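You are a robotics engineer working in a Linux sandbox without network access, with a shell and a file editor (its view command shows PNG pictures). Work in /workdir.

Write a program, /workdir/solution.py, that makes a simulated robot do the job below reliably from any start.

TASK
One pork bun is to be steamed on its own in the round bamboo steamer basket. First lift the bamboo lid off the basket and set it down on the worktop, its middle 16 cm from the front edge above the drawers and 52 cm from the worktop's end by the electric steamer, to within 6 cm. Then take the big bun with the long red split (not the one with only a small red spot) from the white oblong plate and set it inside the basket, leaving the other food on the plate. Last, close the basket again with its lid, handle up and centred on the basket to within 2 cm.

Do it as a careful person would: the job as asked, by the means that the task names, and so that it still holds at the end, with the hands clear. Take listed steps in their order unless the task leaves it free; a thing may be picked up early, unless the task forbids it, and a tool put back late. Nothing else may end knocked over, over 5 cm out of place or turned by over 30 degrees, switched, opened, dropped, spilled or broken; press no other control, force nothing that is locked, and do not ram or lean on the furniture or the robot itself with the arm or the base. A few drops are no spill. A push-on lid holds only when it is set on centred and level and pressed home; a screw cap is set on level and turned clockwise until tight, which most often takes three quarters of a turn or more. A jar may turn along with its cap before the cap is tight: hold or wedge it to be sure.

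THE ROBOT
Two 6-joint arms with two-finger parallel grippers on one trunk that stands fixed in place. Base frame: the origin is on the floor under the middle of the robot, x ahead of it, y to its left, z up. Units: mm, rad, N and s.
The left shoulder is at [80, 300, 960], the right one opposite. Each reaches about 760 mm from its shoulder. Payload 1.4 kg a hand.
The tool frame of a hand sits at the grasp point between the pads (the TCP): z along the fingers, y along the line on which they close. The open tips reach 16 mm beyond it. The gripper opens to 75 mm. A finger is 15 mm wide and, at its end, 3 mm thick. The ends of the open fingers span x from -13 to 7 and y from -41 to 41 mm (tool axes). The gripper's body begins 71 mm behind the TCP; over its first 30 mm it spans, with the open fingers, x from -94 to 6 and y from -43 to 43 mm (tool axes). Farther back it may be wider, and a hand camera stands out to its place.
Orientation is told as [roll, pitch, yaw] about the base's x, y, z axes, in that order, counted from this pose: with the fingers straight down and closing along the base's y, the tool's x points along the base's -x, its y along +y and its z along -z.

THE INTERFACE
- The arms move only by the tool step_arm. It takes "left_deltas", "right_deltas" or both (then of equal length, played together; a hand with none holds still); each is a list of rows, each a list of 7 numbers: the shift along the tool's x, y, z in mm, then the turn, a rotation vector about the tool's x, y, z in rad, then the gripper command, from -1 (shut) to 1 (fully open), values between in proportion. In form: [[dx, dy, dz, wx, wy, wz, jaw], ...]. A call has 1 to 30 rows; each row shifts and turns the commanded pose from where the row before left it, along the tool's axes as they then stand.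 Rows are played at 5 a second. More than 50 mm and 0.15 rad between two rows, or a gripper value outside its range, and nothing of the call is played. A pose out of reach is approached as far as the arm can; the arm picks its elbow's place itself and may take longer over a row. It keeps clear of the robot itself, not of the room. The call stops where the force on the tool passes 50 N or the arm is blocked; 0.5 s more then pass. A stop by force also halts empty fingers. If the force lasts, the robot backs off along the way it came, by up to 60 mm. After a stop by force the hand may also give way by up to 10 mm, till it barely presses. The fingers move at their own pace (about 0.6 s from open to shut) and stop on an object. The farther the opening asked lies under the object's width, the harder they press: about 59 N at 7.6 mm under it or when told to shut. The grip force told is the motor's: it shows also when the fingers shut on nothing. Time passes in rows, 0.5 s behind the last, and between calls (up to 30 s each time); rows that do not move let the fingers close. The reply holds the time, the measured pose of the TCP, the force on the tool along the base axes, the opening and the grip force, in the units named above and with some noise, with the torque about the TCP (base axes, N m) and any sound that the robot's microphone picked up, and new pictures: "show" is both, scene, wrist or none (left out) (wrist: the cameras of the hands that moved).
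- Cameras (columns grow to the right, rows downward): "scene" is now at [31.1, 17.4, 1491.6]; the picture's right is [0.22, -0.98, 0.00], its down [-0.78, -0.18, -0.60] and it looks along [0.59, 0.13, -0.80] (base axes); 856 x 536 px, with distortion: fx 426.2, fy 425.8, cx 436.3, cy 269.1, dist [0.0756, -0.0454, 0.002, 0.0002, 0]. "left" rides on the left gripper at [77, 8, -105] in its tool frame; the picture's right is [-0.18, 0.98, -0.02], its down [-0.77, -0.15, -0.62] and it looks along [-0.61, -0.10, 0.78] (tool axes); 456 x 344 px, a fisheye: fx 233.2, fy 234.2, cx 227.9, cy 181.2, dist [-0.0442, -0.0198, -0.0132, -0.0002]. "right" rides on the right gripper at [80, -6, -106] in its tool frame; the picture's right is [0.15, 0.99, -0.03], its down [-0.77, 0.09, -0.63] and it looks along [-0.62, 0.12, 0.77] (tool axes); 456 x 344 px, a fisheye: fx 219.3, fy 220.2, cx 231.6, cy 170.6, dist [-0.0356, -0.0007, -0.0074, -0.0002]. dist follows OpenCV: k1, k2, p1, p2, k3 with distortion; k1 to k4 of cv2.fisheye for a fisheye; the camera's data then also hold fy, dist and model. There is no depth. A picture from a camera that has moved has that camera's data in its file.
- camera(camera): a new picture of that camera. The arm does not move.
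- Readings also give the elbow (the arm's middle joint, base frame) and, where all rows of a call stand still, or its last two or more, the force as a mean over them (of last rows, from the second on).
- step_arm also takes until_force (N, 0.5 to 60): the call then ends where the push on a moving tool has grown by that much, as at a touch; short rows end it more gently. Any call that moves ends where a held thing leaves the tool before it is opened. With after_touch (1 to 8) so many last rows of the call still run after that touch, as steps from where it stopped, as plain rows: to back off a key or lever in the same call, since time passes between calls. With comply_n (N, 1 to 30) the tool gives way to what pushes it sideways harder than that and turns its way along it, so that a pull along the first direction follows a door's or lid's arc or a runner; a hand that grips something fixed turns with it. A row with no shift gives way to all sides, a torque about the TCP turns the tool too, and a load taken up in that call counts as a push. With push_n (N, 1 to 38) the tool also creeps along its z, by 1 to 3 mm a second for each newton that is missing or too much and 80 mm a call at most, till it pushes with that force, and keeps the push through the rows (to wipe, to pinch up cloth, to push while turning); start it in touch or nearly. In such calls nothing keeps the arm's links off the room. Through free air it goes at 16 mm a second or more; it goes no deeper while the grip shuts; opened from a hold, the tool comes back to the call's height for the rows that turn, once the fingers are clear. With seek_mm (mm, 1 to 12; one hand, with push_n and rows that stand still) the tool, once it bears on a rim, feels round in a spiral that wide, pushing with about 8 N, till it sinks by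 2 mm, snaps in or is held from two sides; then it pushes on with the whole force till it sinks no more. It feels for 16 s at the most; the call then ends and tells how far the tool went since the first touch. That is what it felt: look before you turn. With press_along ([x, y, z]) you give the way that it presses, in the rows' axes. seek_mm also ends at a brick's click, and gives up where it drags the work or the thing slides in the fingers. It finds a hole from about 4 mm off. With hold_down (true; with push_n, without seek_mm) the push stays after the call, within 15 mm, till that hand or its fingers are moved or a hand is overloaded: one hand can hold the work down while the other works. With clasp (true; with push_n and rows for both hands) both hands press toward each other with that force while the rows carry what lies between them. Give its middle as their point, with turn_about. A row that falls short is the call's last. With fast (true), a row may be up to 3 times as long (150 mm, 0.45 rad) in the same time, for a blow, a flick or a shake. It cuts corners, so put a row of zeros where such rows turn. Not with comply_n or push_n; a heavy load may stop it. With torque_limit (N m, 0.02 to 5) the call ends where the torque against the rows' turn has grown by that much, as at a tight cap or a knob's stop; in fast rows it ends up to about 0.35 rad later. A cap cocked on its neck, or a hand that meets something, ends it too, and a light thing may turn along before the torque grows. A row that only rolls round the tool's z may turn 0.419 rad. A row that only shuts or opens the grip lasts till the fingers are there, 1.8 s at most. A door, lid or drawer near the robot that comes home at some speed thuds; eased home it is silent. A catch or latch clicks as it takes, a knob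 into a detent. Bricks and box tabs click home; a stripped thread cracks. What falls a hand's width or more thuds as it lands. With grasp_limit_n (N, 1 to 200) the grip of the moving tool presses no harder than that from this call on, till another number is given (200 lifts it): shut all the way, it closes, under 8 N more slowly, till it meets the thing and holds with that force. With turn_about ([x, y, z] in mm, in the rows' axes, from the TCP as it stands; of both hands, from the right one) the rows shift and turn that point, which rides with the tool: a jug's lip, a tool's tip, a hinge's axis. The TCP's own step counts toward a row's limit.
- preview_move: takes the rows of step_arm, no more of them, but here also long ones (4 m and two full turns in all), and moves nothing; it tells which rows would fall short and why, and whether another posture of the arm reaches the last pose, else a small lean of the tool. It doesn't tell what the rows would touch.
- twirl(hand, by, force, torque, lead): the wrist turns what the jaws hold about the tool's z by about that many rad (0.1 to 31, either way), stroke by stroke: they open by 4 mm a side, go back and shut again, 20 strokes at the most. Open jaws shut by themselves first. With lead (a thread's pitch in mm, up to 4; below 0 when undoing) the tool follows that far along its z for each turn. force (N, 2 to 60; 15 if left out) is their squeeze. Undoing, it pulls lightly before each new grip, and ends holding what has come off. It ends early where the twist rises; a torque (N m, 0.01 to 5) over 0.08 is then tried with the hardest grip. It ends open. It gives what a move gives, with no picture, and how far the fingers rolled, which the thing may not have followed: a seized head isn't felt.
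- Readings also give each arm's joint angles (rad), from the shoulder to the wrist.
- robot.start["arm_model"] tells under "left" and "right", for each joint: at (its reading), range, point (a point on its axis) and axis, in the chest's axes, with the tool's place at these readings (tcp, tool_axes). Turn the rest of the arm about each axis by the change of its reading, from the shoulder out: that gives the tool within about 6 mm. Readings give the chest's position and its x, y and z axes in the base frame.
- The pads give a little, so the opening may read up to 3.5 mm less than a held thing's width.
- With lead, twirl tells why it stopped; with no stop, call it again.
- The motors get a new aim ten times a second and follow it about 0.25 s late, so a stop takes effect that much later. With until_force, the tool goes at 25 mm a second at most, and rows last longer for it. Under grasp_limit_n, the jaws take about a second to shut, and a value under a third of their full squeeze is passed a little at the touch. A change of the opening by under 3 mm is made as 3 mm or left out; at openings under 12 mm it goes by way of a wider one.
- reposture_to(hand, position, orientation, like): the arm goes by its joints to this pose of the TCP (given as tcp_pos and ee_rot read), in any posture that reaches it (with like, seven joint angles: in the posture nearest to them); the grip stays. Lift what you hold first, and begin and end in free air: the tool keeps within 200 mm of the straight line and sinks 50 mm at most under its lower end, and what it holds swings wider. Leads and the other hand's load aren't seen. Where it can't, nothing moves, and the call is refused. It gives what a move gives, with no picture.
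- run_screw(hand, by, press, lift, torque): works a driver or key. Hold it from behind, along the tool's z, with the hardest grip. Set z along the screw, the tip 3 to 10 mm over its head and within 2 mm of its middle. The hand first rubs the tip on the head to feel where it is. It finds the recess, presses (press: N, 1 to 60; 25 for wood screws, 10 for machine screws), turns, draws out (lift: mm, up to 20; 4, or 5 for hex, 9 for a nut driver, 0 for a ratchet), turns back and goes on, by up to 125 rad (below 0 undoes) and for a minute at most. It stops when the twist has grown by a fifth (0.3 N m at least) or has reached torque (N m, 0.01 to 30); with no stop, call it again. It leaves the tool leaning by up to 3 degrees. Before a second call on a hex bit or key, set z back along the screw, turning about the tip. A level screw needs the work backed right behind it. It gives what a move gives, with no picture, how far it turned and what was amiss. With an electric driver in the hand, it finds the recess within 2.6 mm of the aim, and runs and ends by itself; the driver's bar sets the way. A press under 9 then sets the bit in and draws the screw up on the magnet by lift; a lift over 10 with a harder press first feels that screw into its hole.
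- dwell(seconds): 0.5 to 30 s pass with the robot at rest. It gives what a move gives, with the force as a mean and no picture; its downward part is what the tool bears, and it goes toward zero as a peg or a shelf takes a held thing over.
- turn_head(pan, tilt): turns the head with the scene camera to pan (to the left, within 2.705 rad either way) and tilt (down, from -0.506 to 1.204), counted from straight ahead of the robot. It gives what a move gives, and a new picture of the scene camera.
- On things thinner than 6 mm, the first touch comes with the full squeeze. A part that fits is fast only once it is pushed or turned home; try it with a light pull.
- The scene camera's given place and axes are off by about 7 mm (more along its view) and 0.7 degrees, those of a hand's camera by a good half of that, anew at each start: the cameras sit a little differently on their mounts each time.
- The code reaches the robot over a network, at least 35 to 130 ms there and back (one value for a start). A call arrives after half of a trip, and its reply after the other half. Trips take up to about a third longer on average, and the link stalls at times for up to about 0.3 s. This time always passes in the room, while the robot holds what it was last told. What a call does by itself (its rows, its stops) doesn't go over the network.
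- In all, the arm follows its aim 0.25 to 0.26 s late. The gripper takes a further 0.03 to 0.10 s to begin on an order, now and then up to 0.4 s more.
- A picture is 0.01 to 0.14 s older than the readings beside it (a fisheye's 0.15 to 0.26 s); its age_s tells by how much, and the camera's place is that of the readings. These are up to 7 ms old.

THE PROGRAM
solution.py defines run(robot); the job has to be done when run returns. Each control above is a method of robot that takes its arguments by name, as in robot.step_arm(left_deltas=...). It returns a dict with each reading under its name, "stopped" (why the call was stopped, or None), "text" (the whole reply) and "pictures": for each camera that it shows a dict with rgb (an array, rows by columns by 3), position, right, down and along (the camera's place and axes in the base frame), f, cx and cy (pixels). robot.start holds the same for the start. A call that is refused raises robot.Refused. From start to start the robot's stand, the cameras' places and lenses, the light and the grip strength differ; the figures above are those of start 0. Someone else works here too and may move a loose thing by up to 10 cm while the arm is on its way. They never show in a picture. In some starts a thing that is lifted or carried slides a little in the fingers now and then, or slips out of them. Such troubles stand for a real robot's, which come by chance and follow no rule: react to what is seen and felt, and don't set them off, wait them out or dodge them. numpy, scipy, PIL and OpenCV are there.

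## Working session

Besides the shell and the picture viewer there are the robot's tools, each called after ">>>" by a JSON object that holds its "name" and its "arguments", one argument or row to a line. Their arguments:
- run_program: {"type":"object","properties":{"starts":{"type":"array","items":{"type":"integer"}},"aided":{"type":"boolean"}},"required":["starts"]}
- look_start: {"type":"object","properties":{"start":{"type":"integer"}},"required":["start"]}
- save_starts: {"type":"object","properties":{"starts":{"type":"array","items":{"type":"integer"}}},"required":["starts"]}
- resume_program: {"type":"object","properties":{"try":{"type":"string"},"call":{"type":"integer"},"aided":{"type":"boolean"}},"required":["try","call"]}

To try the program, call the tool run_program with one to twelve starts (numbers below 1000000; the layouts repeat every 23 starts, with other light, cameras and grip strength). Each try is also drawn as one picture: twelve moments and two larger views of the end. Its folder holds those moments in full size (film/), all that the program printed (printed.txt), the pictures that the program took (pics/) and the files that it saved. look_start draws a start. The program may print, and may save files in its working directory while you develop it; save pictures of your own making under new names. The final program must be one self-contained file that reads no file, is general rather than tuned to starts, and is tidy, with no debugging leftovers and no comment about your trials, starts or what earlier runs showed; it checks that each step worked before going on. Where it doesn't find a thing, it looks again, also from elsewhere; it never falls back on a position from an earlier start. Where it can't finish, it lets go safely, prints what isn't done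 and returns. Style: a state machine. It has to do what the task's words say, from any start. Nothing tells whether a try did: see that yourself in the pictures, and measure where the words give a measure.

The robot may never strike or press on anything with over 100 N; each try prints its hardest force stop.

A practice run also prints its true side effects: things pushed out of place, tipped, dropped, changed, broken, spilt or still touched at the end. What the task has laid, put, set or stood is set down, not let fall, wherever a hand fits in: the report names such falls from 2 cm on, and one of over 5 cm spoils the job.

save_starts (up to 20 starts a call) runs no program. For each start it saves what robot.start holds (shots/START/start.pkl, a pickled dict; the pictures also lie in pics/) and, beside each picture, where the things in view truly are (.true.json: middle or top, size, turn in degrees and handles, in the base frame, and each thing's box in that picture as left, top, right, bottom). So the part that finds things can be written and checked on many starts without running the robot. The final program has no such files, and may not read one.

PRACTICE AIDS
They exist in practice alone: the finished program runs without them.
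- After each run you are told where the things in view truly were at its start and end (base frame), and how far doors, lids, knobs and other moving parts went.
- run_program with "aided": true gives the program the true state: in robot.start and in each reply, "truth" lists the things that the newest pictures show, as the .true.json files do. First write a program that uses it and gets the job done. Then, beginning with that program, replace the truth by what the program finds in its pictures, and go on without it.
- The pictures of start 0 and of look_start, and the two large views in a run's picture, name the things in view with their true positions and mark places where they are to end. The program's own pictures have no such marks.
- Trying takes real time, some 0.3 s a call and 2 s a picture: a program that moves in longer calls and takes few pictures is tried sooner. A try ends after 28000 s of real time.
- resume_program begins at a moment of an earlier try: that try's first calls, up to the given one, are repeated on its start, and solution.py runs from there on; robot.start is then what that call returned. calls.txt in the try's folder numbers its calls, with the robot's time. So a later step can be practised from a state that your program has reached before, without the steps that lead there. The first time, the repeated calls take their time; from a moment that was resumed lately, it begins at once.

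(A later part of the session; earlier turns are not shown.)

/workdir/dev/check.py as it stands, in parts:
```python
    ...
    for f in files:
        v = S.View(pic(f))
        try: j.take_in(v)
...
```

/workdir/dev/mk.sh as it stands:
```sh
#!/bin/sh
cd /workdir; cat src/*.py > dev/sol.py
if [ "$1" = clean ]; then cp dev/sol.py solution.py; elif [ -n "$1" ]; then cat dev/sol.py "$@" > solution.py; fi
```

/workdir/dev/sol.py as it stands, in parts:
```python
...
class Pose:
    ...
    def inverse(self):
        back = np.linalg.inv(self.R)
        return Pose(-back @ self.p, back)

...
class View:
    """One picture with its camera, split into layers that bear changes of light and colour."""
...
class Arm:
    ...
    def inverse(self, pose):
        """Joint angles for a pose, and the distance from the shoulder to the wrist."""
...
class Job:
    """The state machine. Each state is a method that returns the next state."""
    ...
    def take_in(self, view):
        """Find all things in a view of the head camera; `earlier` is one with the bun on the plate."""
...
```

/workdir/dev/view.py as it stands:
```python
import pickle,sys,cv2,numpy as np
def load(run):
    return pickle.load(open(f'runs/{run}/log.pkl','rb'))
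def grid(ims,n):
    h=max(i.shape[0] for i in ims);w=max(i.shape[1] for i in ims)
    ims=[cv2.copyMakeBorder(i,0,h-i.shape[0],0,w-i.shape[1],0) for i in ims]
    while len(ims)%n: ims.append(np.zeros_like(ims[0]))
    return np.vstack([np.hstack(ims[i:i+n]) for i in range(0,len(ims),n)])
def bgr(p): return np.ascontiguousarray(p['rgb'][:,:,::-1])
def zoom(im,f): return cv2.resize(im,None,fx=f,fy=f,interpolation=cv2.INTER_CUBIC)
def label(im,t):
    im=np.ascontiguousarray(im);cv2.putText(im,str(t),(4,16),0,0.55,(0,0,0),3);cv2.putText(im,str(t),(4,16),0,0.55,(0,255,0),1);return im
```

>>> {"name": "run_program", "arguments": {
  "starts": [201,202,203,204,205,206,207,208,209,210,211,212]
}}

```text
start 201: the program ran to its end; ended at 330 s after 199 calls; force stops 0; side effects: none; picture: runs/040_start201/film.png
truly, at the start (base frame, mm): bamboo basket lid middle [473.0, 113.0, 997.0], turned -86.0 degrees; front worktop strip top [495.0, -467.0, 908.0], turned -86.0 degrees; split pork bun middle [662.0, -15.0, 931.0]; bamboo steamer top [473.0, 113.0, 924.0], turned -86.0 degrees; bamboo steamer middle [473.0, 113.0, 944.0], turned -86.0 degrees; top middle unit pan drawer middle [605.0, -460.0, 777.0], slid to 0.0 (shut 0.0, open 475.0)
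truly, at the end (base frame, mm): bamboo basket lid middle [473.0, 111.0, 997.0], turned -25.0 degrees; front worktop strip top [495.0, -467.0, 908.0], turned -86.0 degrees; bamboo steamer middle [472.0, 112.0, 944.0], turned -86.0 degrees; top middle unit pan drawer middle [605.0, -460.0, 777.0], slid to 0.0 (shut 0.0, open 475.0)
truly, parts that move: top middle unit pan drawer slides from 0 (shut) to 475 (open) mm: 0 at the start, 0 to 0 on the way, 0 at the end; start button slides from 0 (shut) to 2 (open) mm: -0 at the start, -0 to -0 on the way, -0 at the end; top left unit drawer slides from 0 (shut) to 475 (open) mm: 0 at the start, 0 to 0 on the way, 0 at the end; keep-warm button slides from 0 (shut) to 2 (open) mm: -0 at the start, -0 to -0 on the way, -0 at the end; steamer timer knob turns from 0 (shut) to 270 (open) degrees: 0 at the start, 0 to 0 on the way, 0 at the end; left browning dial turns from 0 (shut) to 240 (open) degrees: 48 at the start, 48 to 48 on the way, 48 at the end; left stop button slides from 0 (shut) to 2 (open) mm: -0 at the start, -0 to -0 on the way, -0 at the end; right stop button slides from 0 (shut) to 2 (open) mm: -0 at the start, -0 to -0 on the way, -0 at the end
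Done: the split bun is in the basket and the lid is on.

start 202: the program ran to its end; ended at 424 s after 255 calls; force stops 0; side effects: none; picture: runs/040_start202/film.png
truly, at the start (base frame, mm): bamboo basket lid middle [530.0, 209.0, 988.0], turned -84.0 degrees; front worktop strip top [567.0, -371.0, 899.0], turned -84.0 degrees; split pork bun middle [723.0, 85.0, 922.0]; bamboo steamer top [530.0, 209.0, 915.0], turned -84.0 degrees; bamboo steamer middle [530.0, 209.0, 934.0], turned -84.0 degrees; top left unit drawer middle [621.0, 187.0, 769.0], slid to 0.0 (shut 0.0, open 475.0); top middle unit pan drawer middle [676.0, -361.0, 768.0], slid to 0.0 (shut 0.0, open 475.0); steamer timer knob middle [697.0, 351.0, 972.0], turned to 0.0 degrees (shut 0.0, open 270.0); keep-warm button middle [710.0, 299.0, 954.0], slid to -0.0 (shut 0.0, open 2.0); start button middle [713.0, 264.0, 954.0], slid to -0.0 (shut 0.0, open 2.0); second left unit drawer middle [621.0, 187.0, 627.0], slid to 0.0 (shut 0.0, open 475.0)
truly, at the end (base frame, mm): bamboo basket lid middle [532.0, 211.0, 988.0], turned -12.0 degrees; front worktop strip top [567.0, -371.0, 899.0], turned -84.0 degrees; bamboo steamer middle [530.0, 209.0, 934.0], turned -84.0 degrees
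truly, parts that move: top left unit drawer slides from 0 (shut) to 475 (open) mm: 0 at the start, 0 to 0 on the way, 0 at the end; top middle unit pan drawer slides from 0 (shut) to 475 (open) mm: 0 at the start, 0 to 0 on the way, 0 at the end; steamer timer knob turns from 0 (shut) to 270 (open) degrees: 0 at the start, 0 to 0 on the way, 0 at the end; keep-warm button slides from 0 (shut) to 2 (open) mm: -0 at the start, -0 to -0 on the way, -0 at the end; start button slides from 0 (shut) to 2 (open) mm: -0 at the start, -0 to -0 on the way, -0 at the end; second left unit drawer slides from 0 (shut) to 475 (open) mm: 0 at the start, 0 to 0 on the way, 0 at the end; right browning dial turns from 0 (shut) to 240 (open) degrees: 48 at the start, 48 to 48 on the way, 48 at the end; right stop button slides from 0 (shut) to 2 (open) mm: -0 at the start, -0 to -0 on the way, -0 at the end
place_bun: the right hand does not get to its place
Done: the split bun is in the basket and the lid is on.

start 203: the program ran to its end; ended at 355 s after 210 calls; force stops 0; side effects: none; picture: runs/040_start203/film.png
truly, at the start (base frame, mm): bamboo basket lid middle [458.0, 128.0, 989.0], turned -92.0 degrees; front worktop strip top [418.0, -451.0, 900.0], turned -92.0 degrees; split pork bun middle [632.0, -19.0, 923.0]; bamboo steamer middle [458.0, 128.0, 935.0], turned -92.0 degrees; steamer timer knob middle [642.0, 248.0, 973.0], turned to 0.0 degrees (shut 0.0, open 270.0); keep-warm button middle [648.0, 195.0, 955.0], slid to -0.0 (shut 0.0, open 2.0); start button middle [647.0, 160.0, 955.0], slid to -0.0 (shut 0.0, open 2.0); top middle unit pan drawer middle [528.0, -455.0, 769.0], slid to 0.0 (shut 0.0, open 475.0); top left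 unit drawer middle [545.0, 95.0, 770.0], slid to 0.0 (shut 0.0, open 475.0)
truly, at the end (base frame, mm): bamboo basket lid middle [460.0, 128.0, 989.0], turned -22.0 degrees; front worktop strip top [418.0, -451.0, 900.0], turned -92.0 degrees; bamboo steamer middle [458.0, 128.0, 935.0], turned -92.0 degrees; top middle unit pan drawer middle [528.0, -455.0, 769.0], slid to 0.0 (shut 0.0, open 475.0); dutch oven lid middle [703.0, -392.0, 1057.0], turned -54.0 degrees; dutch oven middle [703.0, -392.0, 991.0], turned -54.0 degrees
truly, parts that move: steamer timer knob turns from 0 (shut) to 270 (open) degrees: 0 at the start, 0 to 0 on the way, 0 at the end; keep-warm button slides from 0 (shut) to 2 (open) mm: -0 at the start, -0 to -0 on the way, -0 at the end; start button slides from 0 (shut) to 2 (open) mm: -0 at the start, -0 to -0 on the way, -0 at the end; top middle unit pan drawer slides from 0 (shut) to 475 (open) mm: 0 at the start, 0 to 0 on the way, 0 at the end; top left unit drawer slides from 0 (shut) to 475 (open) mm: 0 at the start, 0 to 0 on the way, 0 at the end; left browning dial turns from 0 (shut) to 240 (open) degrees: 48 at the start, 48 to 48 on the way, 48 at the end; left stop button slides from 0 (shut) to 2 (open) mm: -0 at the start, -0 to -0 on the way, -0 at the end; right stop button slides from 0 (shut) to 2 (open) mm: -0 at the start, -0 to -0 on the way, -0 at the end
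Done: the split bun is in the basket and the lid is on.

start 204: the program ran to its end; ended at 330 s after 202 calls; force stops 0; side effects: none; picture: runs/040_start204/film.png
truly, at the start (base frame, mm): bamboo basket lid middle [462.0, 99.0, 996.0], turned -86.0 degrees; front worktop strip top [477.0, -482.0, 907.0], turned -86.0 degrees; split pork bun middle [649.0, -32.0, 929.0]; bamboo steamer middle [462.0, 99.0, 942.0], turned -86.0 degrees; steamer timer knob middle [634.0, 235.0, 980.0], turned to 0.0 degrees (shut 0.0, open 270.0); keep-warm button middle [645.0, 183.0, 962.0], slid to -0.0 (shut 0.0, open 2.0); start button middle [647.0, 148.0, 962.0], slid to -0.0 (shut 0.0, open 2.0); top left unit drawer middle [552.0, 73.0, 777.0], slid to 0.0 (shut 0.0, open 475.0); top middle unit pan drawer middle [587.0, -475.0, 776.0], slid to 0.0 (shut 0.0, open 475.0)
truly, at the end (base frame, mm): bamboo basket lid middle [463.0, 102.0, 996.0], turned -135.0 degrees; front worktop strip top [477.0, -482.0, 907.0], turned -86.0 degrees; split pork bun middle [469.0, 102.0, 939.0]; bamboo steamer middle [462.0, 99.0, 942.0], turned -87.0 degrees; top middle unit pan drawer middle [587.0, -475.0, 776.0], slid to 0.0 (shut 0.0, open 475.0)
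truly, parts that move: steamer timer knob turns from 0 (shut) to 270 (open) degrees: 0 at the start, 0 to 0 on the way, 0 at the end; keep-warm button slides from 0 (shut) to 2 (open) mm: -0 at the start, -0 to -0 on the way, -0 at the end; start button slides from 0 (shut) to 2 (open) mm: -0 at the start, -0 to -0 on the way, -0 at the end; top left unit drawer slides from 0 (shut) to 475 (open) mm: 0 at the start, 0 to 0 on the way, 0 at the end; top middle unit pan drawer slides from 0 (shut) to 475 (open) mm: 0 at the start, 0 to 0 on the way, 0 at the end; left browning dial turns from 0 (shut) to 240 (open) degrees: 48 at the start, 48 to 48 on the way, 48 at the end; left stop button slides from 0 (shut) to 2 (open) mm: -0 at the start, -0 to -0 on the way, -0 at the end; left reheat button slides from 0 (shut) to 2 (open) mm: -0 at the start, -0 to -0 on the way, -0 at the end
Done: the split bun is in the basket and the lid is on.

start 205: the program ran to its end; ended at 414 s after 244 calls; force stops 0; side effects: none; picture: runs/040_start205/film.png
truly, at the start (base frame, mm): bamboo basket lid middle [472.0, 132.0, 984.0], turned -86.0 degrees; front worktop strip top [493.0, -448.0, 895.0], turned -86.0 degrees; split pork bun middle [661.0, 3.0, 918.0]; bamboo steamer middle [472.0, 132.0, 931.0], turned -86.0 degrees; top middle unit pan drawer middle [603.0, -441.0, 765.0], slid to 0.0 (shut 0.0, open 475.0); shumai dumpling middle [671.0, -111.0, 913.0]; shumai dumpling middle [667.0, -70.0, 913.0]; shumai dumpling middle [699.0, -117.0, 912.0]
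truly, at the end (base frame, mm): bamboo basket lid middle [424.0, 108.0, 984.0], turned -26.0 degrees; front worktop strip top [493.0, -448.0, 895.0], turned -86.0 degrees; bamboo steamer middle [424.0, 111.0, 931.0], turned -87.0 degrees; steamer timer knob middle [642.0, 270.0, 968.0], turned to 0.0 degrees (shut 0.0, open 270.0)
truly, parts that move: top middle unit pan drawer slides from 0 (shut) to 475 (open) mm: 0 at the start, 0 to 0 on the way, 0 at the end; start button slides from 0 (shut) to 2 (open) mm: -0 at the start, -0 to -0 on the way, -0 at the end; keep-warm button slides from 0 (shut) to 2 (open) mm: -0 at the start, -0 to -0 on the way, -0 at the end; top left unit drawer slides from 0 (shut) to 475 (open) mm: 0 at the start, 0 to 0 on the way, 0 at the end; steamer timer knob turns from 0 (shut) to 270 (open) degrees: 0 at the start, 0 to 0 on the way, 0 at the end; right browning dial turns from 0 (shut) to 240 (open) degrees: 48 at the start, 48 to 48 on the way, 48 at the end; right stop button slides from 0 (shut) to 2 (open) mm: -0 at the start, -0 to -0 on the way, -0 at the end; left browning dial turns from 0 (shut) to 240 (open) degrees: 48 at the start, 48 to 48 on the way, 48 at the end
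place_bun: the basket is not seen where it was
Done: the split bun is in the basket and the lid is on.

start 206: the program ran to its end; ended at 394 s after 250 calls; force stops 0; side effects: none; picture: runs/040_start206/film.png
truly, at the start (base frame, mm): bamboo basket lid middle [485.0, 110.0, 992.0], turned -86.0 degrees; front worktop strip top [508.0, -470.0, 904.0], turned -86.0 degrees; split pork bun middle [674.0, -19.0, 926.0]; bamboo steamer top [485.0, 110.0, 919.0], turned -86.0 degrees; bamboo steamer middle [485.0, 110.0, 939.0], turned -86.0 degrees; steamer timer knob middle [656.0, 248.0, 977.0], turned to 0.0 degrees (shut 0.0, open 270.0); top middle unit pan drawer middle [618.0, -463.0, 773.0], slid to 0.0 (shut 0.0, open 475.0); keep-warm button middle [667.0, 196.0, 959.0], slid to -0.0 (shut 0.0, open 2.0); start button middle [670.0, 161.0, 959.0], slid to -0.0 (shut 0.0, open 2.0); top left unit drawer middle [575.0, 86.0, 774.0], slid to 0.0 (shut 0.0, open 475.0); shumai dumpling middle [685.0, -133.0, 921.0]; shumai dumpling middle [682.0, -92.0, 921.0]; shumai dumpling middle [714.0, -139.0, 920.0]
truly, at the end (base frame, mm): bamboo basket lid middle [489.0, 112.0, 992.0], turned 46.0 degrees; front worktop strip top [508.0, -470.0, 904.0], turned -86.0 degrees; split pork bun middle [484.0, 116.0, 936.0]; bamboo steamer middle [486.0, 111.0, 939.0], turned -86.0 degrees; top middle unit pan drawer middle [618.0, -463.0, 773.0], slid to 0.0 (shut 0.0, open 475.0)
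truly, parts that move: steamer timer knob turns from 0 (shut) to 270 (open) degrees: 0 at the start, 0 to 0 on the way, 0 at the end; top middle unit pan drawer slides from 0 (shut) to 475 (open) mm: 0 at the start, 0 to 0 on the way, 0 at the end; keep-warm button slides from 0 (shut) to 2 (open) mm: -0 at the start, -0 to -0 on the way, -0 at the end; start button slides from 0 (shut) to 2 (open) mm: -0 at the start, -0 to -0 on the way, -0 at the end; top left unit drawer slides from 0 (shut) to 475 (open) mm: 0 at the start, 0 to 0 on the way, 0 at the end; left browning dial turns from 0 (shut) to 240 (open) degrees: 48 at the start, 48 to 48 on the way, 48 at the end; left stop button slides from 0 (shut) to 2 (open) mm: -0 at the start, -0 to -0 on the way, -0 at the end; right browning dial turns from 0 (shut) to 240 (open) degrees: 48 at the start, 48 to 48 on the way, 48 at the end
take_lid: stopped in row 1 (left hand): the held thing left the tool; the commanded pose is now the measured one
Done: the split bun is in the basket and the lid is on.

start 207: the program ran to its end; ended at 344 s after 207 calls; force stops 0; side effects: none; picture: runs/040_start207/film.png
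truly, at the start (base frame, mm): bamboo basket lid middle [542.0, 127.0, 991.0], turned -90.0 degrees; front worktop strip top [514.0, -453.0, 902.0], turned -90.0 degrees; split pork bun middle [720.0, -17.0, 925.0]; bamboo steamer top [542.0, 127.0, 918.0], turned -90.0 degrees; bamboo steamer middle [542.0, 127.0, 938.0], turned -90.0 degrees; top middle unit pan drawer middle [624.0, -455.0, 772.0], slid to 0.0 (shut 0.0, open 475.0); top left unit drawer middle [630.0, 95.0, 772.0], slid to 0.0 (shut 0.0, open 475.0); steamer timer knob middle [724.0, 250.0, 975.0], turned to 0.0 degrees (shut 0.0, open 270.0); keep-warm button middle [731.0, 197.0, 957.0], slid to -0.0 (shut 0.0, open 2.0); shumai dumpling middle [720.0, -131.0, 920.0]; start button middle [730.0, 162.0, 957.0], slid to -0.0 (shut 0.0, open 2.0)
truly, at the end (base frame, mm): bamboo basket lid middle [540.0, 126.0, 991.0], turned -21.0 degrees; front worktop strip top [514.0, -453.0, 902.0], turned -90.0 degrees; bamboo steamer middle [540.0, 127.0, 938.0], turned -88.0 degrees
truly, parts that move: top middle unit pan drawer slides from 0 (shut) to 475 (open) mm: 0 at the start, 0 to 0 on the way, 0 at the end; top left unit drawer slides from 0 (shut) to 475 (open) mm: 0 at the start, 0 to 0 on the way, 0 at the end; steamer timer knob turns from 0 (shut) to 270 (open) degrees: 0 at the start, 0 to 0 on the way, 0 at the end; keep-warm button slides from 0 (shut) to 2 (open) mm: -0 at the start, -0 to -0 on the way, -0 at the end; start button slides from 0 (shut) to 2 (open) mm: -0 at the start, -0 to -0 on the way, -0 at the end; left browning dial turns from 0 (shut) to 240 (open) degrees: 48 at the start, 48 to 48 on the way, 48 at the end; left stop button slides from 0 (shut) to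 2 (open) mm: -0 at the start, -0 to -0 on the way, -0 at the end; right stop button slides from 0 (shut) to 2 (open) mm: -0 at the start, -0 to -0 on the way, -0 at the end
Done: the split bun is in the basket and the lid is on.

start 208: the program ran to its end; ended at 350 s after 202 calls; force stops 0; side effects: none; picture: runs/040_start208/film.png
truly, at the start (base frame, mm): bamboo basket lid middle [517.0, 130.0, 995.0], turned -91.0 degrees; front worktop strip top [479.0, -450.0, 906.0], turned -91.0 degrees; split pork bun middle [691.0, -17.0, 929.0]; bamboo steamer middle [517.0, 130.0, 942.0], turned -91.0 degrees; top middle unit pan drawer middle [588.0, -453.0, 776.0], slid to 0.0 (shut 0.0, open 475.0); top left unit drawer middle [603.0, 96.0, 777.0], slid to 0.0 (shut 0.0, open 475.0); shumai dumpling middle [690.0, -132.0, 923.0]; steamer timer knob middle [700.0, 250.0, 980.0], turned to 0.0 degrees (shut 0.0, open 270.0); keep-warm button middle [706.0, 197.0, 962.0], slid to -0.0 (shut 0.0, open 2.0); shumai dumpling middle [691.0, -91.0, 924.0]; start button middle [705.0, 162.0, 962.0], slid to -0.0 (shut 0.0, open 2.0); shumai dumpling middle [718.0, -141.0, 923.0]; second left unit drawer middle [603.0, 96.0, 635.0], slid to 0.0 (shut 0.0, open 475.0); shumai dumpling middle [721.0, -104.0, 925.0]
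truly, at the end (base frame, mm): bamboo basket lid middle [517.0, 128.0, 995.0], turned -21.0 degrees; front worktop strip top [479.0, -450.0, 906.0], turned -91.0 degrees; bamboo steamer middle [516.0, 130.0, 942.0], turned -91.0 degrees; top middle unit pan drawer middle [588.0, -453.0, 776.0], slid to 0.0 (shut 0.0, open 475.0)
truly, parts that move: top middle unit pan drawer slides from 0 (shut) to 475 (open) mm: 0 at the start, 0 to 0 on the way, 0 at the end; top left unit drawer slides from 0 (shut) to 475 (open) mm: 0 at the start, 0 to 0 on the way, 0 at the end; steamer timer knob turns from 0 (shut) to 270 (open) degrees: 0 at the start, 0 to 0 on the way, 0 at the end; keep-warm button slides from 0 (shut) to 2 (open) mm: -0 at the start, -0 to -0 on the way, -0 at the end; start button slides from 0 (shut) to 2 (open) mm: -0 at the start, -0 to -0 on the way, -0 at the end; second left unit drawer slides from 0 (shut) to 475 (open) mm: 0 at the start, 0 to 0 on the way, 0 at the end; left browning dial turns from 0 (shut) to 240 (open) degrees: 48 at the start, 48 to 48 on the way, 48 at the end; left stop button slides from 0 (shut) to 2 (open) mm: -0 at the start, -0 to -0 on the way, -0 at the end
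Done: the split bun is in the basket and the lid is on.

start 209: the program ran to its end; ended at 461 s after 276 calls; force stops 0; side effects: none; picture: runs/040_start209/film.png
truly, at the start (base frame, mm): bamboo basket lid middle [570.0, 140.0, 985.0], turned -86.0 degrees; front worktop strip top [591.0, -440.0, 896.0], turned -86.0 degrees; split pork bun middle [759.0, 12.0, 919.0]; bamboo steamer middle [570.0, 140.0, 932.0], turned -86.0 degrees; top middle unit pan drawer middle [701.0, -432.0, 765.0], slid to 0.0 (shut 0.0, open 475.0); top left unit drawer middle [660.0, 116.0, 766.0], slid to 0.0 (shut 0.0, open 475.0); shumai dumpling middle [769.0, -103.0, 913.0]; shumai dumpling middle [766.0, -62.0, 913.0]; steamer timer knob middle [741.0, 278.0, 969.0], turned to 0.0 degrees (shut 0.0, open 270.0); shumai dumpling middle [798.0, -109.0, 913.0]
truly, at the end (base frame, mm): bamboo basket lid middle [567.0, 165.0, 985.0], turned -17.0 degrees; front worktop strip top [591.0, -440.0, 896.0], turned -86.0 degrees; bamboo steamer middle [566.0, 165.0, 932.0], turned -84.0 degrees
truly, parts that move: top middle unit pan drawer slides from 0 (shut) to 475 (open) mm: 0 at the start, 0 to 0 on the way, 0 at the end; top left unit drawer slides from 0 (shut) to 475 (open) mm: 0 at the start, 0 to 0 on the way, 0 at the end; steamer timer knob turns from 0 (shut) to 270 (open) degrees: 0 at the start, 0 to 0 on the way, 0 at the end; start button slides from 0 (shut) to 2 (open) mm: -0 at the start, -0 to -0 on the way, -0 at the end; keep-warm button slides from 0 (shut) to 2 (open) mm: -0 at the start, -0 to -0 on the way, -0 at the end; left browning dial turns from 0 (shut) to 240 (open) degrees: 48 at the start, 48 to 48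 on the way, 48 at the end; right stop button slides from 0 (shut) to 2 (open) mm: -0 at the start, -0 to -0 on the way, -0 at the end; left reheat button slides from 0 (shut) to 2 (open) mm: -0 at the start, -0 to -0 on the way, -0 at the end
take_lid: the left hand does not get to its place
take_plate: the basket is not seen where it was
take_plate: the plate is not seen where it was
Done: the split bun is in the basket and the lid is on.

start 210: the program ran to its end; ended at 450 s after 280 calls; force stops 0; side effects: bamboo steamer was pushed out of place; picture: runs/040_start210/film.png
truly, at the start (base frame, mm): bamboo basket lid middle [480.0, 105.0, 990.0], turned -89.0 degrees; front worktop strip top [463.0, -475.0, 902.0], turned -89.0 degrees; split pork bun middle [660.0, -36.0, 925.0]; bamboo steamer middle [480.0, 105.0, 937.0], turned -89.0 degrees; steamer timer knob middle [659.0, 231.0, 975.0], turned to 0.0 degrees (shut 0.0, open 270.0); keep-warm button middle [667.0, 179.0, 957.0], slid to -0.0 (shut 0.0, open 2.0); start button middle [667.0, 144.0, 957.0], slid to -0.0 (shut 0.0, open 2.0); top middle unit pan drawer middle [573.0, -475.0, 771.0], slid to 0.0 (shut 0.0, open 475.0); top left unit drawer middle [568.0, 75.0, 772.0], slid to 0.0 (shut 0.0, open 475.0)
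truly, at the end (base frame, mm): bamboo basket lid middle [495.0, 205.0, 990.0], turned -12.0 degrees; front worktop strip top [463.0, -475.0, 902.0], turned -89.0 degrees; bamboo steamer middle [495.0, 205.0, 937.0], turned -96.0 degrees; top middle unit pan drawer middle [573.0, -475.0, 771.0], slid to 0.0 (shut 0.0, open 475.0)
truly, parts that move: steamer timer knob turns from 0 (shut) to 270 (open) degrees: 0 at the start, 0 to 0 on the way, 0 at the end; keep-warm button slides from 0 (shut) to 2 (open) mm: -0 at the start, -0 to -0 on the way, -0 at the end; start button slides from 0 (shut) to 2 (open) mm: -0 at the start, -0 to -0 on the way, -0 at the end; top middle unit pan drawer slides from 0 (shut) to 475 (open) mm: 0 at the start, 0 to 0 on the way, 0 at the end; top left unit drawer slides from 0 (shut) to 475 (open) mm: 0 at the start, 0 to 0 on the way, 0 at the end; left browning dial turns from 0 (shut) to 240 (open) degrees: 48 at the start, 48 to 48 on the way, 48 at the end; left stop button slides from 0 (shut) to 2 (open) mm: -0 at the start, -0 to -0 on the way, -0 at the end; right stop button slides from 0 (shut) to 2 (open) mm: -0 at the start, -0 to -0 on the way, -0 at the end
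place_bun: the basket is not seen where it was
look: the plate is not in sight
look: the plate is not in sight
look: the plate is not in sight
look: the plate is not in sight
Done: the split bun is in the basket and the lid is on.

start 211: the program ran to its end; ended at 383 s after 223 calls; force stops 0; side effects: none; picture: runs/040_start211/film.png
truly, at the start (base frame, mm): bamboo basket lid middle [553.0, 107.0, 984.0], turned -95.0 degrees; front worktop strip top [476.0, -468.0, 895.0], turned -95.0 degrees; split pork bun middle [717.0, -51.0, 918.0]; bamboo steamer middle [553.0, 107.0, 930.0], turned -95.0 degrees; top middle unit pan drawer middle [585.0, -479.0, 764.0], slid to 0.0 (shut 0.0, open 475.0); top left unit drawer middle [638.0, 68.0, 765.0], slid to 0.0 (shut 0.0, open 475.0); shumai dumpling middle [708.0, -165.0, 912.0]; shumai dumpling middle [712.0, -124.0, 912.0]
truly, at the end (base frame, mm): bamboo basket lid middle [556.0, 106.0, 984.0], turned -21.0 degrees; front worktop strip top [476.0, -468.0, 895.0], turned -95.0 degrees; bamboo steamer middle [553.0, 107.0, 930.0], turned -95.0 degrees; top middle unit pan drawer middle [585.0, -479.0, 764.0], slid to 0.0 (shut 0.0, open 475.0)
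truly, parts that move: top middle unit pan drawer slides from 0 (shut) to 475 (open) mm: 0 at the start, 0 to 0 on the way, 0 at the end; top left unit drawer slides from 0 (shut) to 475 (open) mm: 0 at the start, 0 to 0 on the way, 0 at the end; steamer timer knob turns from 0 (shut) to 270 (open) degrees: 0 at the start, 0 to 0 on the way, 0 at the end; start button slides from 0 (shut) to 2 (open) mm: -0 at the start, -0 to -0 on the way, -0 at the end; keep-warm button slides from 0 (shut) to 2 (open) mm: -0 at the start, -0 to -0 on the way, -0 at the end; left browning dial turns from 0 (shut) to 240 (open) degrees: 48 at the start, 48 to 48 on the way, 48 at the end; left stop button slides from 0 (shut) to 2 (open) mm: -0 at the start, -0 to -0 on the way, -0 at the end; right browning dial turns from 0 (shut) to 240 (open) degrees: 48 at the start, 48 to 48 on the way, 48 at the end
Done: the split bun is in the basket and the lid is on.

start 212: the program ran to its end; ended at 334 s after 197 calls; force stops 0; side effects: none; picture: runs/040_start212/film.png
truly, at the start (base frame, mm): bamboo basket lid middle [485.0, 83.0, 982.0], turned -88.0 degrees; front worktop strip top [484.0, -497.0, 893.0], turned -88.0 degrees; split pork bun middle [668.0, -52.0, 915.0]; bamboo steamer middle [485.0, 83.0, 928.0], turned -88.0 degrees; steamer timer knob middle [660.0, 215.0, 966.0], turned to 0.0 degrees (shut 0.0, open 270.0); shumai dumpling middle [674.0, -167.0, 910.0]; keep-warm button middle [670.0, 162.0, 948.0], slid to -0.0 (shut 0.0, open 2.0); shumai dumpling middle [672.0, -126.0, 910.0]; top middle unit pan drawer middle [594.0, -494.0, 762.0], slid to 0.0 (shut 0.0, open 475.0); shumai dumpling middle [703.0, -174.0, 909.0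]; start button middle [671.0, 127.0, 948.0], slid to -0.0 (shut 0.0, open 2.0); shumai dumpling middle [704.0, -137.0, 911.0]; baking paper middle [702.0, -121.0, 899.0], its own corners [[643.0, -47.0, 900.0], [655.0, -202.0, 904.0], [760.0, -195.0, 902.0], [749.0, -40.0, 899.0]], 100% lying open; shumai dumpling middle [695.0, -104.0, 910.0]; top left unit drawer middle [573.0, 56.0, 763.0], slid to 0.0 (shut 0.0, open 475.0); oblong dumpling plate middle [703.0, -99.0, 904.0], turned -86.0 degrees
truly, at the end (base frame, mm): bamboo basket lid middle [486.0, 86.0, 982.0], turned -137.0 degrees; front worktop strip top [484.0, -497.0, 893.0], turned -88.0 degrees; split pork bun middle [483.0, 84.0, 925.0]; bamboo steamer middle [485.0, 83.0, 928.0], turned -88.0 degrees; top middle unit pan drawer middle [594.0, -494.0, 762.0], slid to 0.0 (shut 0.0, open 475.0)
truly, parts that move: steamer timer knob turns from 0 (shut) to 270 (open) degrees: 0 at the start, 0 to 0 on the way, 0 at the end; keep-warm button slides from 0 (shut) to 2 (open) mm: -0 at the start, -0 to -0 on the way, -0 at the end; top middle unit pan drawer slides from 0 (shut) to 475 (open) mm: 0 at the start, 0 to 0 on the way, 0 at the end; start button slides from 0 (shut) to 2 (open) mm: -0 at the start, -0 to -0 on the way, -0 at the end; top left unit drawer slides from 0 (shut) to 475 (open) mm: 0 at the start, 0 to 0 on the way, 0 at the end; left browning dial turns from 0 (shut) to 240 (open) degrees: 48 at the start, 48 to 48 on the way, 48 at the end; left stop button slides from 0 (shut) to 2 (open) mm: -0 at the start, -0 to -0 on the way, -0 at the end; left reheat button slides from 0 (shut) to 2 (open) mm: -0 at the start, -0 to -0 on the way, -0 at the end
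Done: the split bun is in the basket and the lid is on.
```

View /workdir/runs/040_start210/film.png

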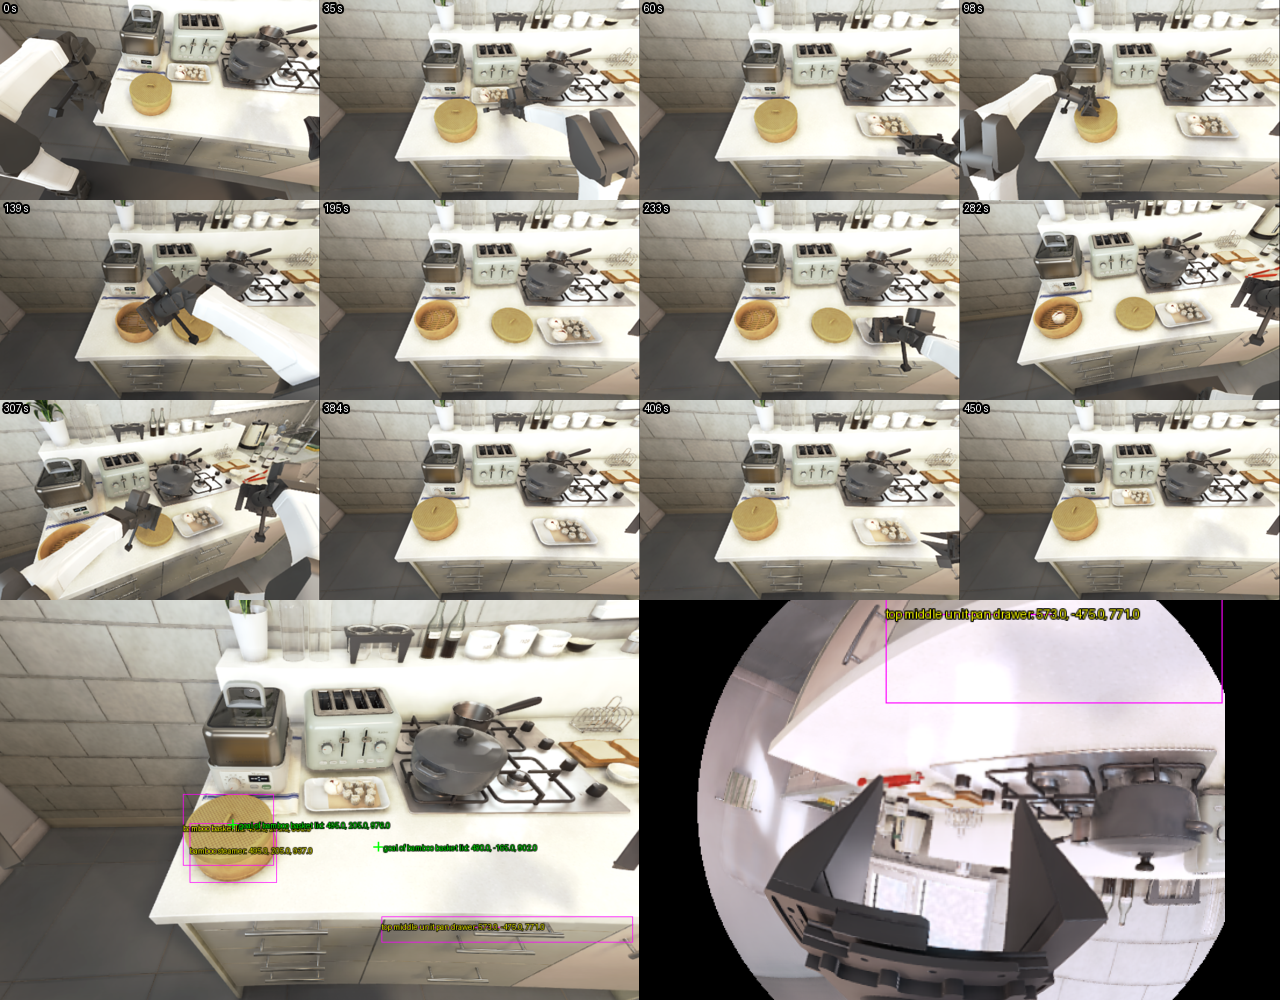

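```bash
cd /workdir && sed -i 's/        v = S.View(pic(f))/        v = S.View(pic(f)); j.plate = None/' dev/check.py && ls runs/040_start210/pics | grep png | tr '\n' ' '; OMP_NUM_THREADS=1 timeout 570 python3 dev/check.py 040
```

```text
000_left.png 000_right.png 000_scene.png 006_scene.png 007_scene.png 011_right.png 017_right.png 020_right.png 051_scene.png 055_left.png 060_left.png 063_left.png 099_scene.png 103_right.png 106_right.png 110_right.png 114_right.png 131_right.png 141_scene.png 145_right.png 148_right.png 151_right.png 161_right.png 177_right.png 193_scene.png 194_scene.png 195_scene.png 196_scene.png 197_scene.png 198_scene.png 199_scene.png 200_scene.png 201_scene.png 204_left.png 208_left.png 212_left.png 234_right.png 241_right.png 244_right.png 247_right.png 257_right.png 260_right.png 279_scene.png 280_scene.png 283_right.png 289_right.png 292_right.png 316_scene.png 201 lid laid 171/521; plate off 12 mm 1 deg
202 lid laid 160/523; plate off 14 mm 1 deg
203 lid laid 162/520; plate off 10 mm 2 deg
204 lid laid 165/514; plate off 3 mm 0 deg
205 lid laid 158/520; plate off 6 mm 1 deg
206 lid laid 158/520; plate off 11 mm 1 deg
207 lid laid 162/521; plate off 12 mm 2 deg
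208 lid laid 158/517; plate off 3 mm 1 deg
209 lid laid 140/507; plate off 5 mm 1 deg
210 lid laid 160/521; plate off 15 mm -0 deg
211 lid laid 160/516; plate off 9 mm 0 deg
212 lid laid 162/519; plate off 9 mm 1 deg
```

```bash
cd /workdir && cat > dev/track.py <<'E'
import sys, glob, json, os, types
sys.path.insert(0, '/workdir/dev')
import numpy as np, cv2, sol as S
np.set_printoptions(precision=0, suppress=True)
def pic(f):
    d = json.load(open(f[:-4] + '.json')); d['rgb'] = cv2.imread(f)[:, :, ::-1]; return d
for run in sys.argv[1:]:
    j = S.Job.__new__(S.Job); j.arms = [types.SimpleNamespace(foot=np.array([0, 0, 960.]))]
    j.worktop = j.basket = j.lid = j.plate = j.bun = j.earlier = None; j.bun_inside = False
    print(run)
    for f in sorted(glob.glob(f'/workdir/runs/{run}/pics/*_scene.png'))[2:]:
        j.plate = None
        try: j.take_in(S.View(pic(f))); e = ''
        except S.Setback as x: e = x
        W = j.worktop.inverse()
        print(os.path.basename(f)[:3], 'K', W @ j.basket.p, 'D', W @ j.lid.p, 'P', j.plate and W @ j.plate.p, 'B', j.bun_inside or W @ j.bun, e)
E
OMP_NUM_THREADS=1 python3 dev/track.py 040_start210 040_start209 040_start202 040_start206; python3 - <<'E'
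import cv2,numpy as np
r='/workdir/runs/040_start210/pics/'
ims=[cv2.imread(r+n+'_right.png')[::-1,::-1].copy() for n in '103 106 110 114 131 145 161 177'.split()]
for im,n in zip(ims,'103 106 110 114 131 145 161 177'.split()): cv2.putText(im,n,(4,16),0,.6,(0,255,0),2)
ims.append(ims[0]*0)
cv2.imwrite('/workdir/tmp/a.png',np.vstack([np.hstack(ims[i:i+3]) for i in (0,3,6)]))
E
```

```text
040_start210
007 K [ 164. -250.    0.] D [ 164. -250.   63.] P [ 375. -438.    0.] B [ 345. -393.    6.] 
051 K [ 164. -250.    0.] D [ 163. -250.   63.] P [ 158. -778.    0.] B [ 129. -732.    6.] 
099 K [ 164. -250.    0.] D [ 159. -521.   -0.] P [ 203. -730.    0.] B [ 129. -732.    6.] 
141 K [ 180. -150.    0.] D [ 159. -521.    0.] P [ 804. -116.    0.] B [ 100. -728.    0.] 
193 K [ 180. -150.    0.] D [ 159. -521.    0.] P [ 418. -132.    0.] B True 
194 K [ 183. -152.    0.] D [ 161. -524.    0.] P [ 422. -135.    0.] B True 
195 K [ 183. -152.    0.] D [ 161. -524.    0.] P [ 423. -132.    0.] B True 
196 K [ 181. -146.    0.] D [ 160. -519.    0.] P [803. -67.   0.] B True 
197 K [ 181. -146.    0.] D [ 159. -519.    0.] P [803. -68.   0.] B True 
198 K [ 180. -157.    0.] D [ 160. -527.    0.] P [ 799. -150.    0.] B True 
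199 K [ 181. -157.    0.] D [ 160. -527.    0.] P [837. -99.   0.] B True 
200 K [ 179. -143.    0.] D [ 158. -515.    0.] P [ 416. -126.    0.] B True 
201 K [ 179. -143.    0.] D [ 158. -515.    0.] P [ 416. -125.    0.] B True 
279 K [ 179. -150.    0.] D [ 181. -149.   64.] P [ 803. -119.    0.] B True 
280 K [ 179. -150.    0.] D [ 181. -149.   64.] P [ 803. -120.    0.] B True 
316 K [ 179. -150.    0.] D [ 181. -149.   64.] P [ 362. -445.    0.] B True 
040_start209
010 K [ 164. -252.    0.] D [ 164. -253.   63.] P [ 374. -436.    0.] B [ 346. -393.    6.] 
056 K [ 164. -252.    0.] D [ 163. -252.   63.] P [ 154. -766.    0.] B [ 126. -722.    6.] 
104 K [ 161. -251.    0.] D [ 138. -509.   -0.] P [ 154. -766.    0.] B [ 127. -723.    6.] 
143 K [ 161. -251.    0.] D [ 138. -509.    0.] P [ 154. -766.    0.] B True 
178 K [ 161. -251.    0.] D [ 137. -511.    0.] P [ 154. -766.    0.] B True 
246 K [ 162. -227.    0.] D [ 163. -227.   63.] P [ 154. -766.    0.] B True 
255 K [ 162. -227.    0.] D [ 163. -227.   63.] P [ 154. -766.    0.] B True 
272 K [ 162. -227.    0.] D [ 163. -227.   63.] P [ 154. -766.    0.] B True 
314 K [ 162. -227.    0.] D [ 163. -228.   63.] P [ 375. -441.    0.] B True 
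040_start202
010 K [ 164. -248.    0.] D [ 164. -249.   63.] P [ 372. -439.    0.] B [ 345. -394.    6.] 
050 K [ 164. -248.    0.] D [ 163. -248.   63.] P [ 158. -778.    0.] B [ 130. -731.    6.] 
100 K [ 164. -248.    0.] D [ 159. -521.    0.] P [ 158. -778.    0.] B [ 130. -731.    6.] 
149 K [ 164. -248.    0.] D [ 159. -521.    0.] P [ 158. -778.    0.] B [ 127. -727.    6.] 
185 K [ 164. -248.    0.] D [ 159. -521.    0.] P [ 158. -778.    0.] B True 
257 K [ 164. -248.    0.] D [ 165. -246.   63.] P [ 158. -778.    0.] B True 
291 K [ 164. -248.    0.] D [ 166. -247.   63.] P [ 362. -429.    0.] B True 
040_start206
010 K [ 164. -250.    0.] D [ 164. -250.   63.] P [ 372. -438.    0.] B [ 343. -394.    6.] 
055 K [ 164. -250.    0.] D [ 163. -250.   63.] P [ 163. -771.    0.] B [ 133. -725.    6.] 
103 K [ 163. -249.    0.] D [ 157. -520.    0.] P [ 163. -771.    0.] B [ 133. -725.    6.] 
144 K [ 163. -249.    0.] D [ 157. -520.    0.] P [ 163. -771.    0.] B True 
177 K [ 163. -249.    0.] D [ 157. -518.    0.] P [ 163. -771.    0.] B True 
250 K [ 165. -248.    0.] D [ 167. -248.   63.] P [ 163. -771.    0.] B True 
284 K [ 165. -248.    0.] D [ 168. -248.   63.] P [ 363. -432.    0.] B True 
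```

View /workdir/tmp/a.png

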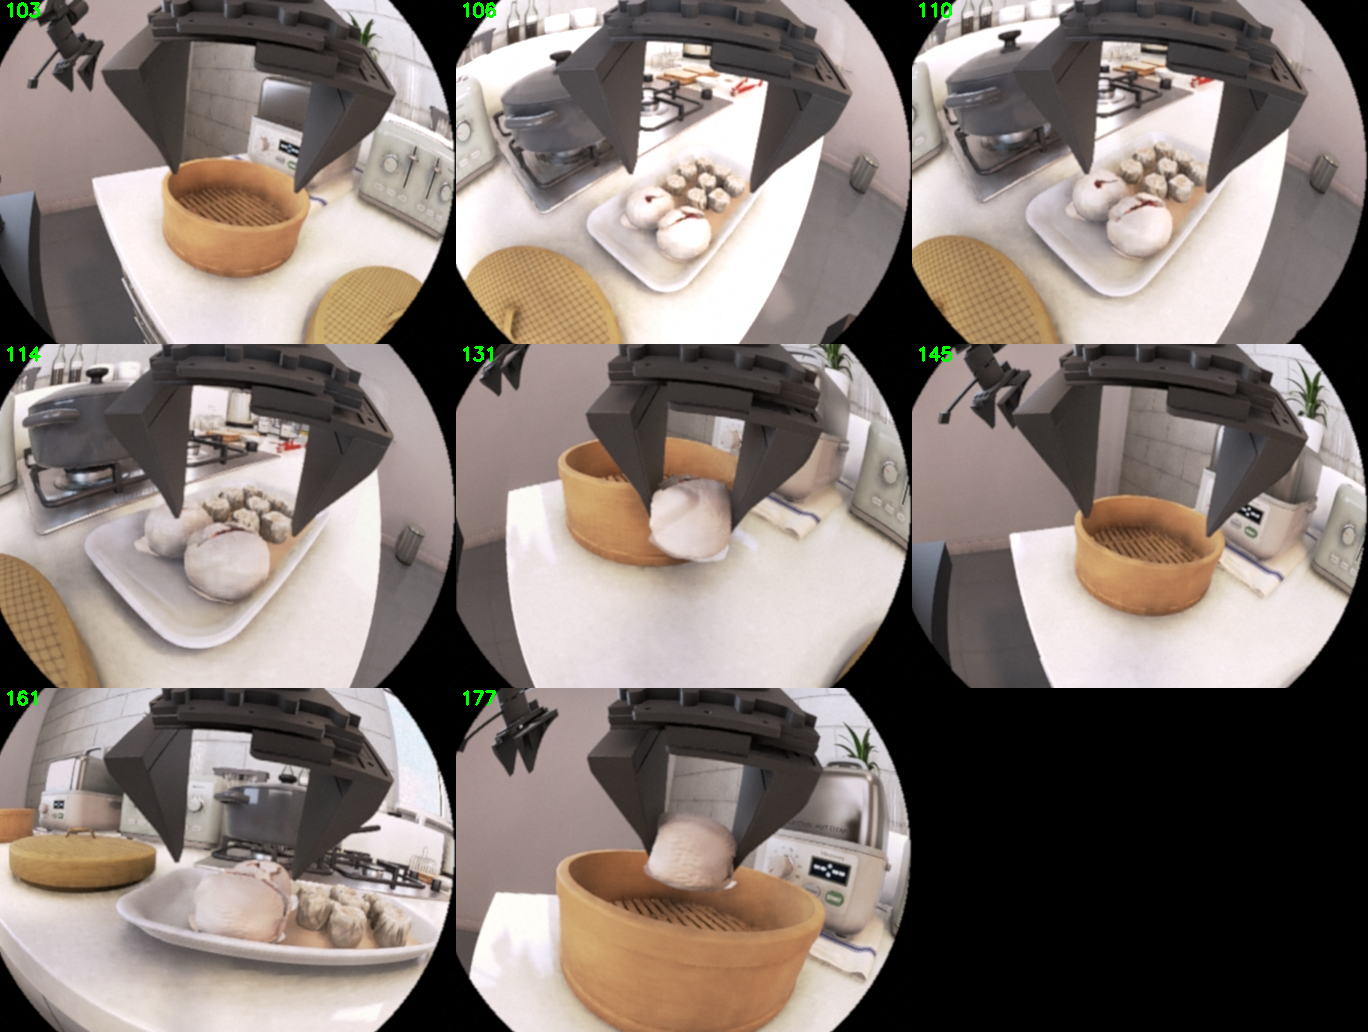

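View /workdir/runs/040_start210/pics/141_scene.png

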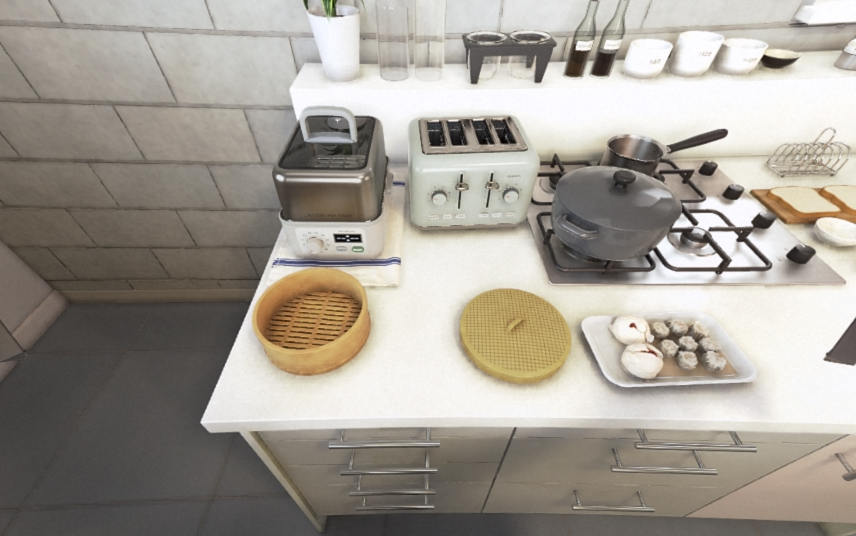

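```bash
cd /workdir && cp solution.py tmp/solution_v1.py && dev/mk.sh dev/dbg.py && cat dev/hs.py && sed -n 112,142p runs/040_start210/calls.txt | tr '\n' ';'
```

```text
import sys,glob;sys.path.insert(0,'dev')
from view import *
fs=sorted(glob.glob(f'runs/{sys.argv[1]}/h[0-9]*.png'))
if len(sys.argv)>2: fs=[f for f in fs if int(sys.argv[2])<=int(f[-7:-4])<=int(sys.argv[3])]
cv2.imwrite('tmp/a.png',grid([cv2.imread(f) for f in fs],min(4,len(fs))))
112 186.1 s step_arm;113 187.5 s step_arm;114 189.9 s step_arm;115 194.0 s step_arm;116 194.8 s reposture_to;117 194.8 s camera;118 209.4 s step_arm;119 210.4 s step_arm;120 210.4 s camera;121 216.5 s step_arm;122 217.5 s step_arm;123 217.5 s camera;124 219.0 s step_arm;125 220.0 s step_arm;126 220.0 s camera;127 221.4 s step_arm;128 223.3 s step_arm;129 224.1 s step_arm;130 224.8 s step_arm;131 225.7 s step_arm;132 226.4 s step_arm;133 227.2 s step_arm;134 228.1 s step_arm;135 228.2 s camera;136 230.3 s step_arm;137 231.1 s step_arm;138 231.8 s step_arm;139 232.6 s step_arm;140 233.3 s step_arm;141 234.1 s step_arm;142 236.8 s step_arm;
```

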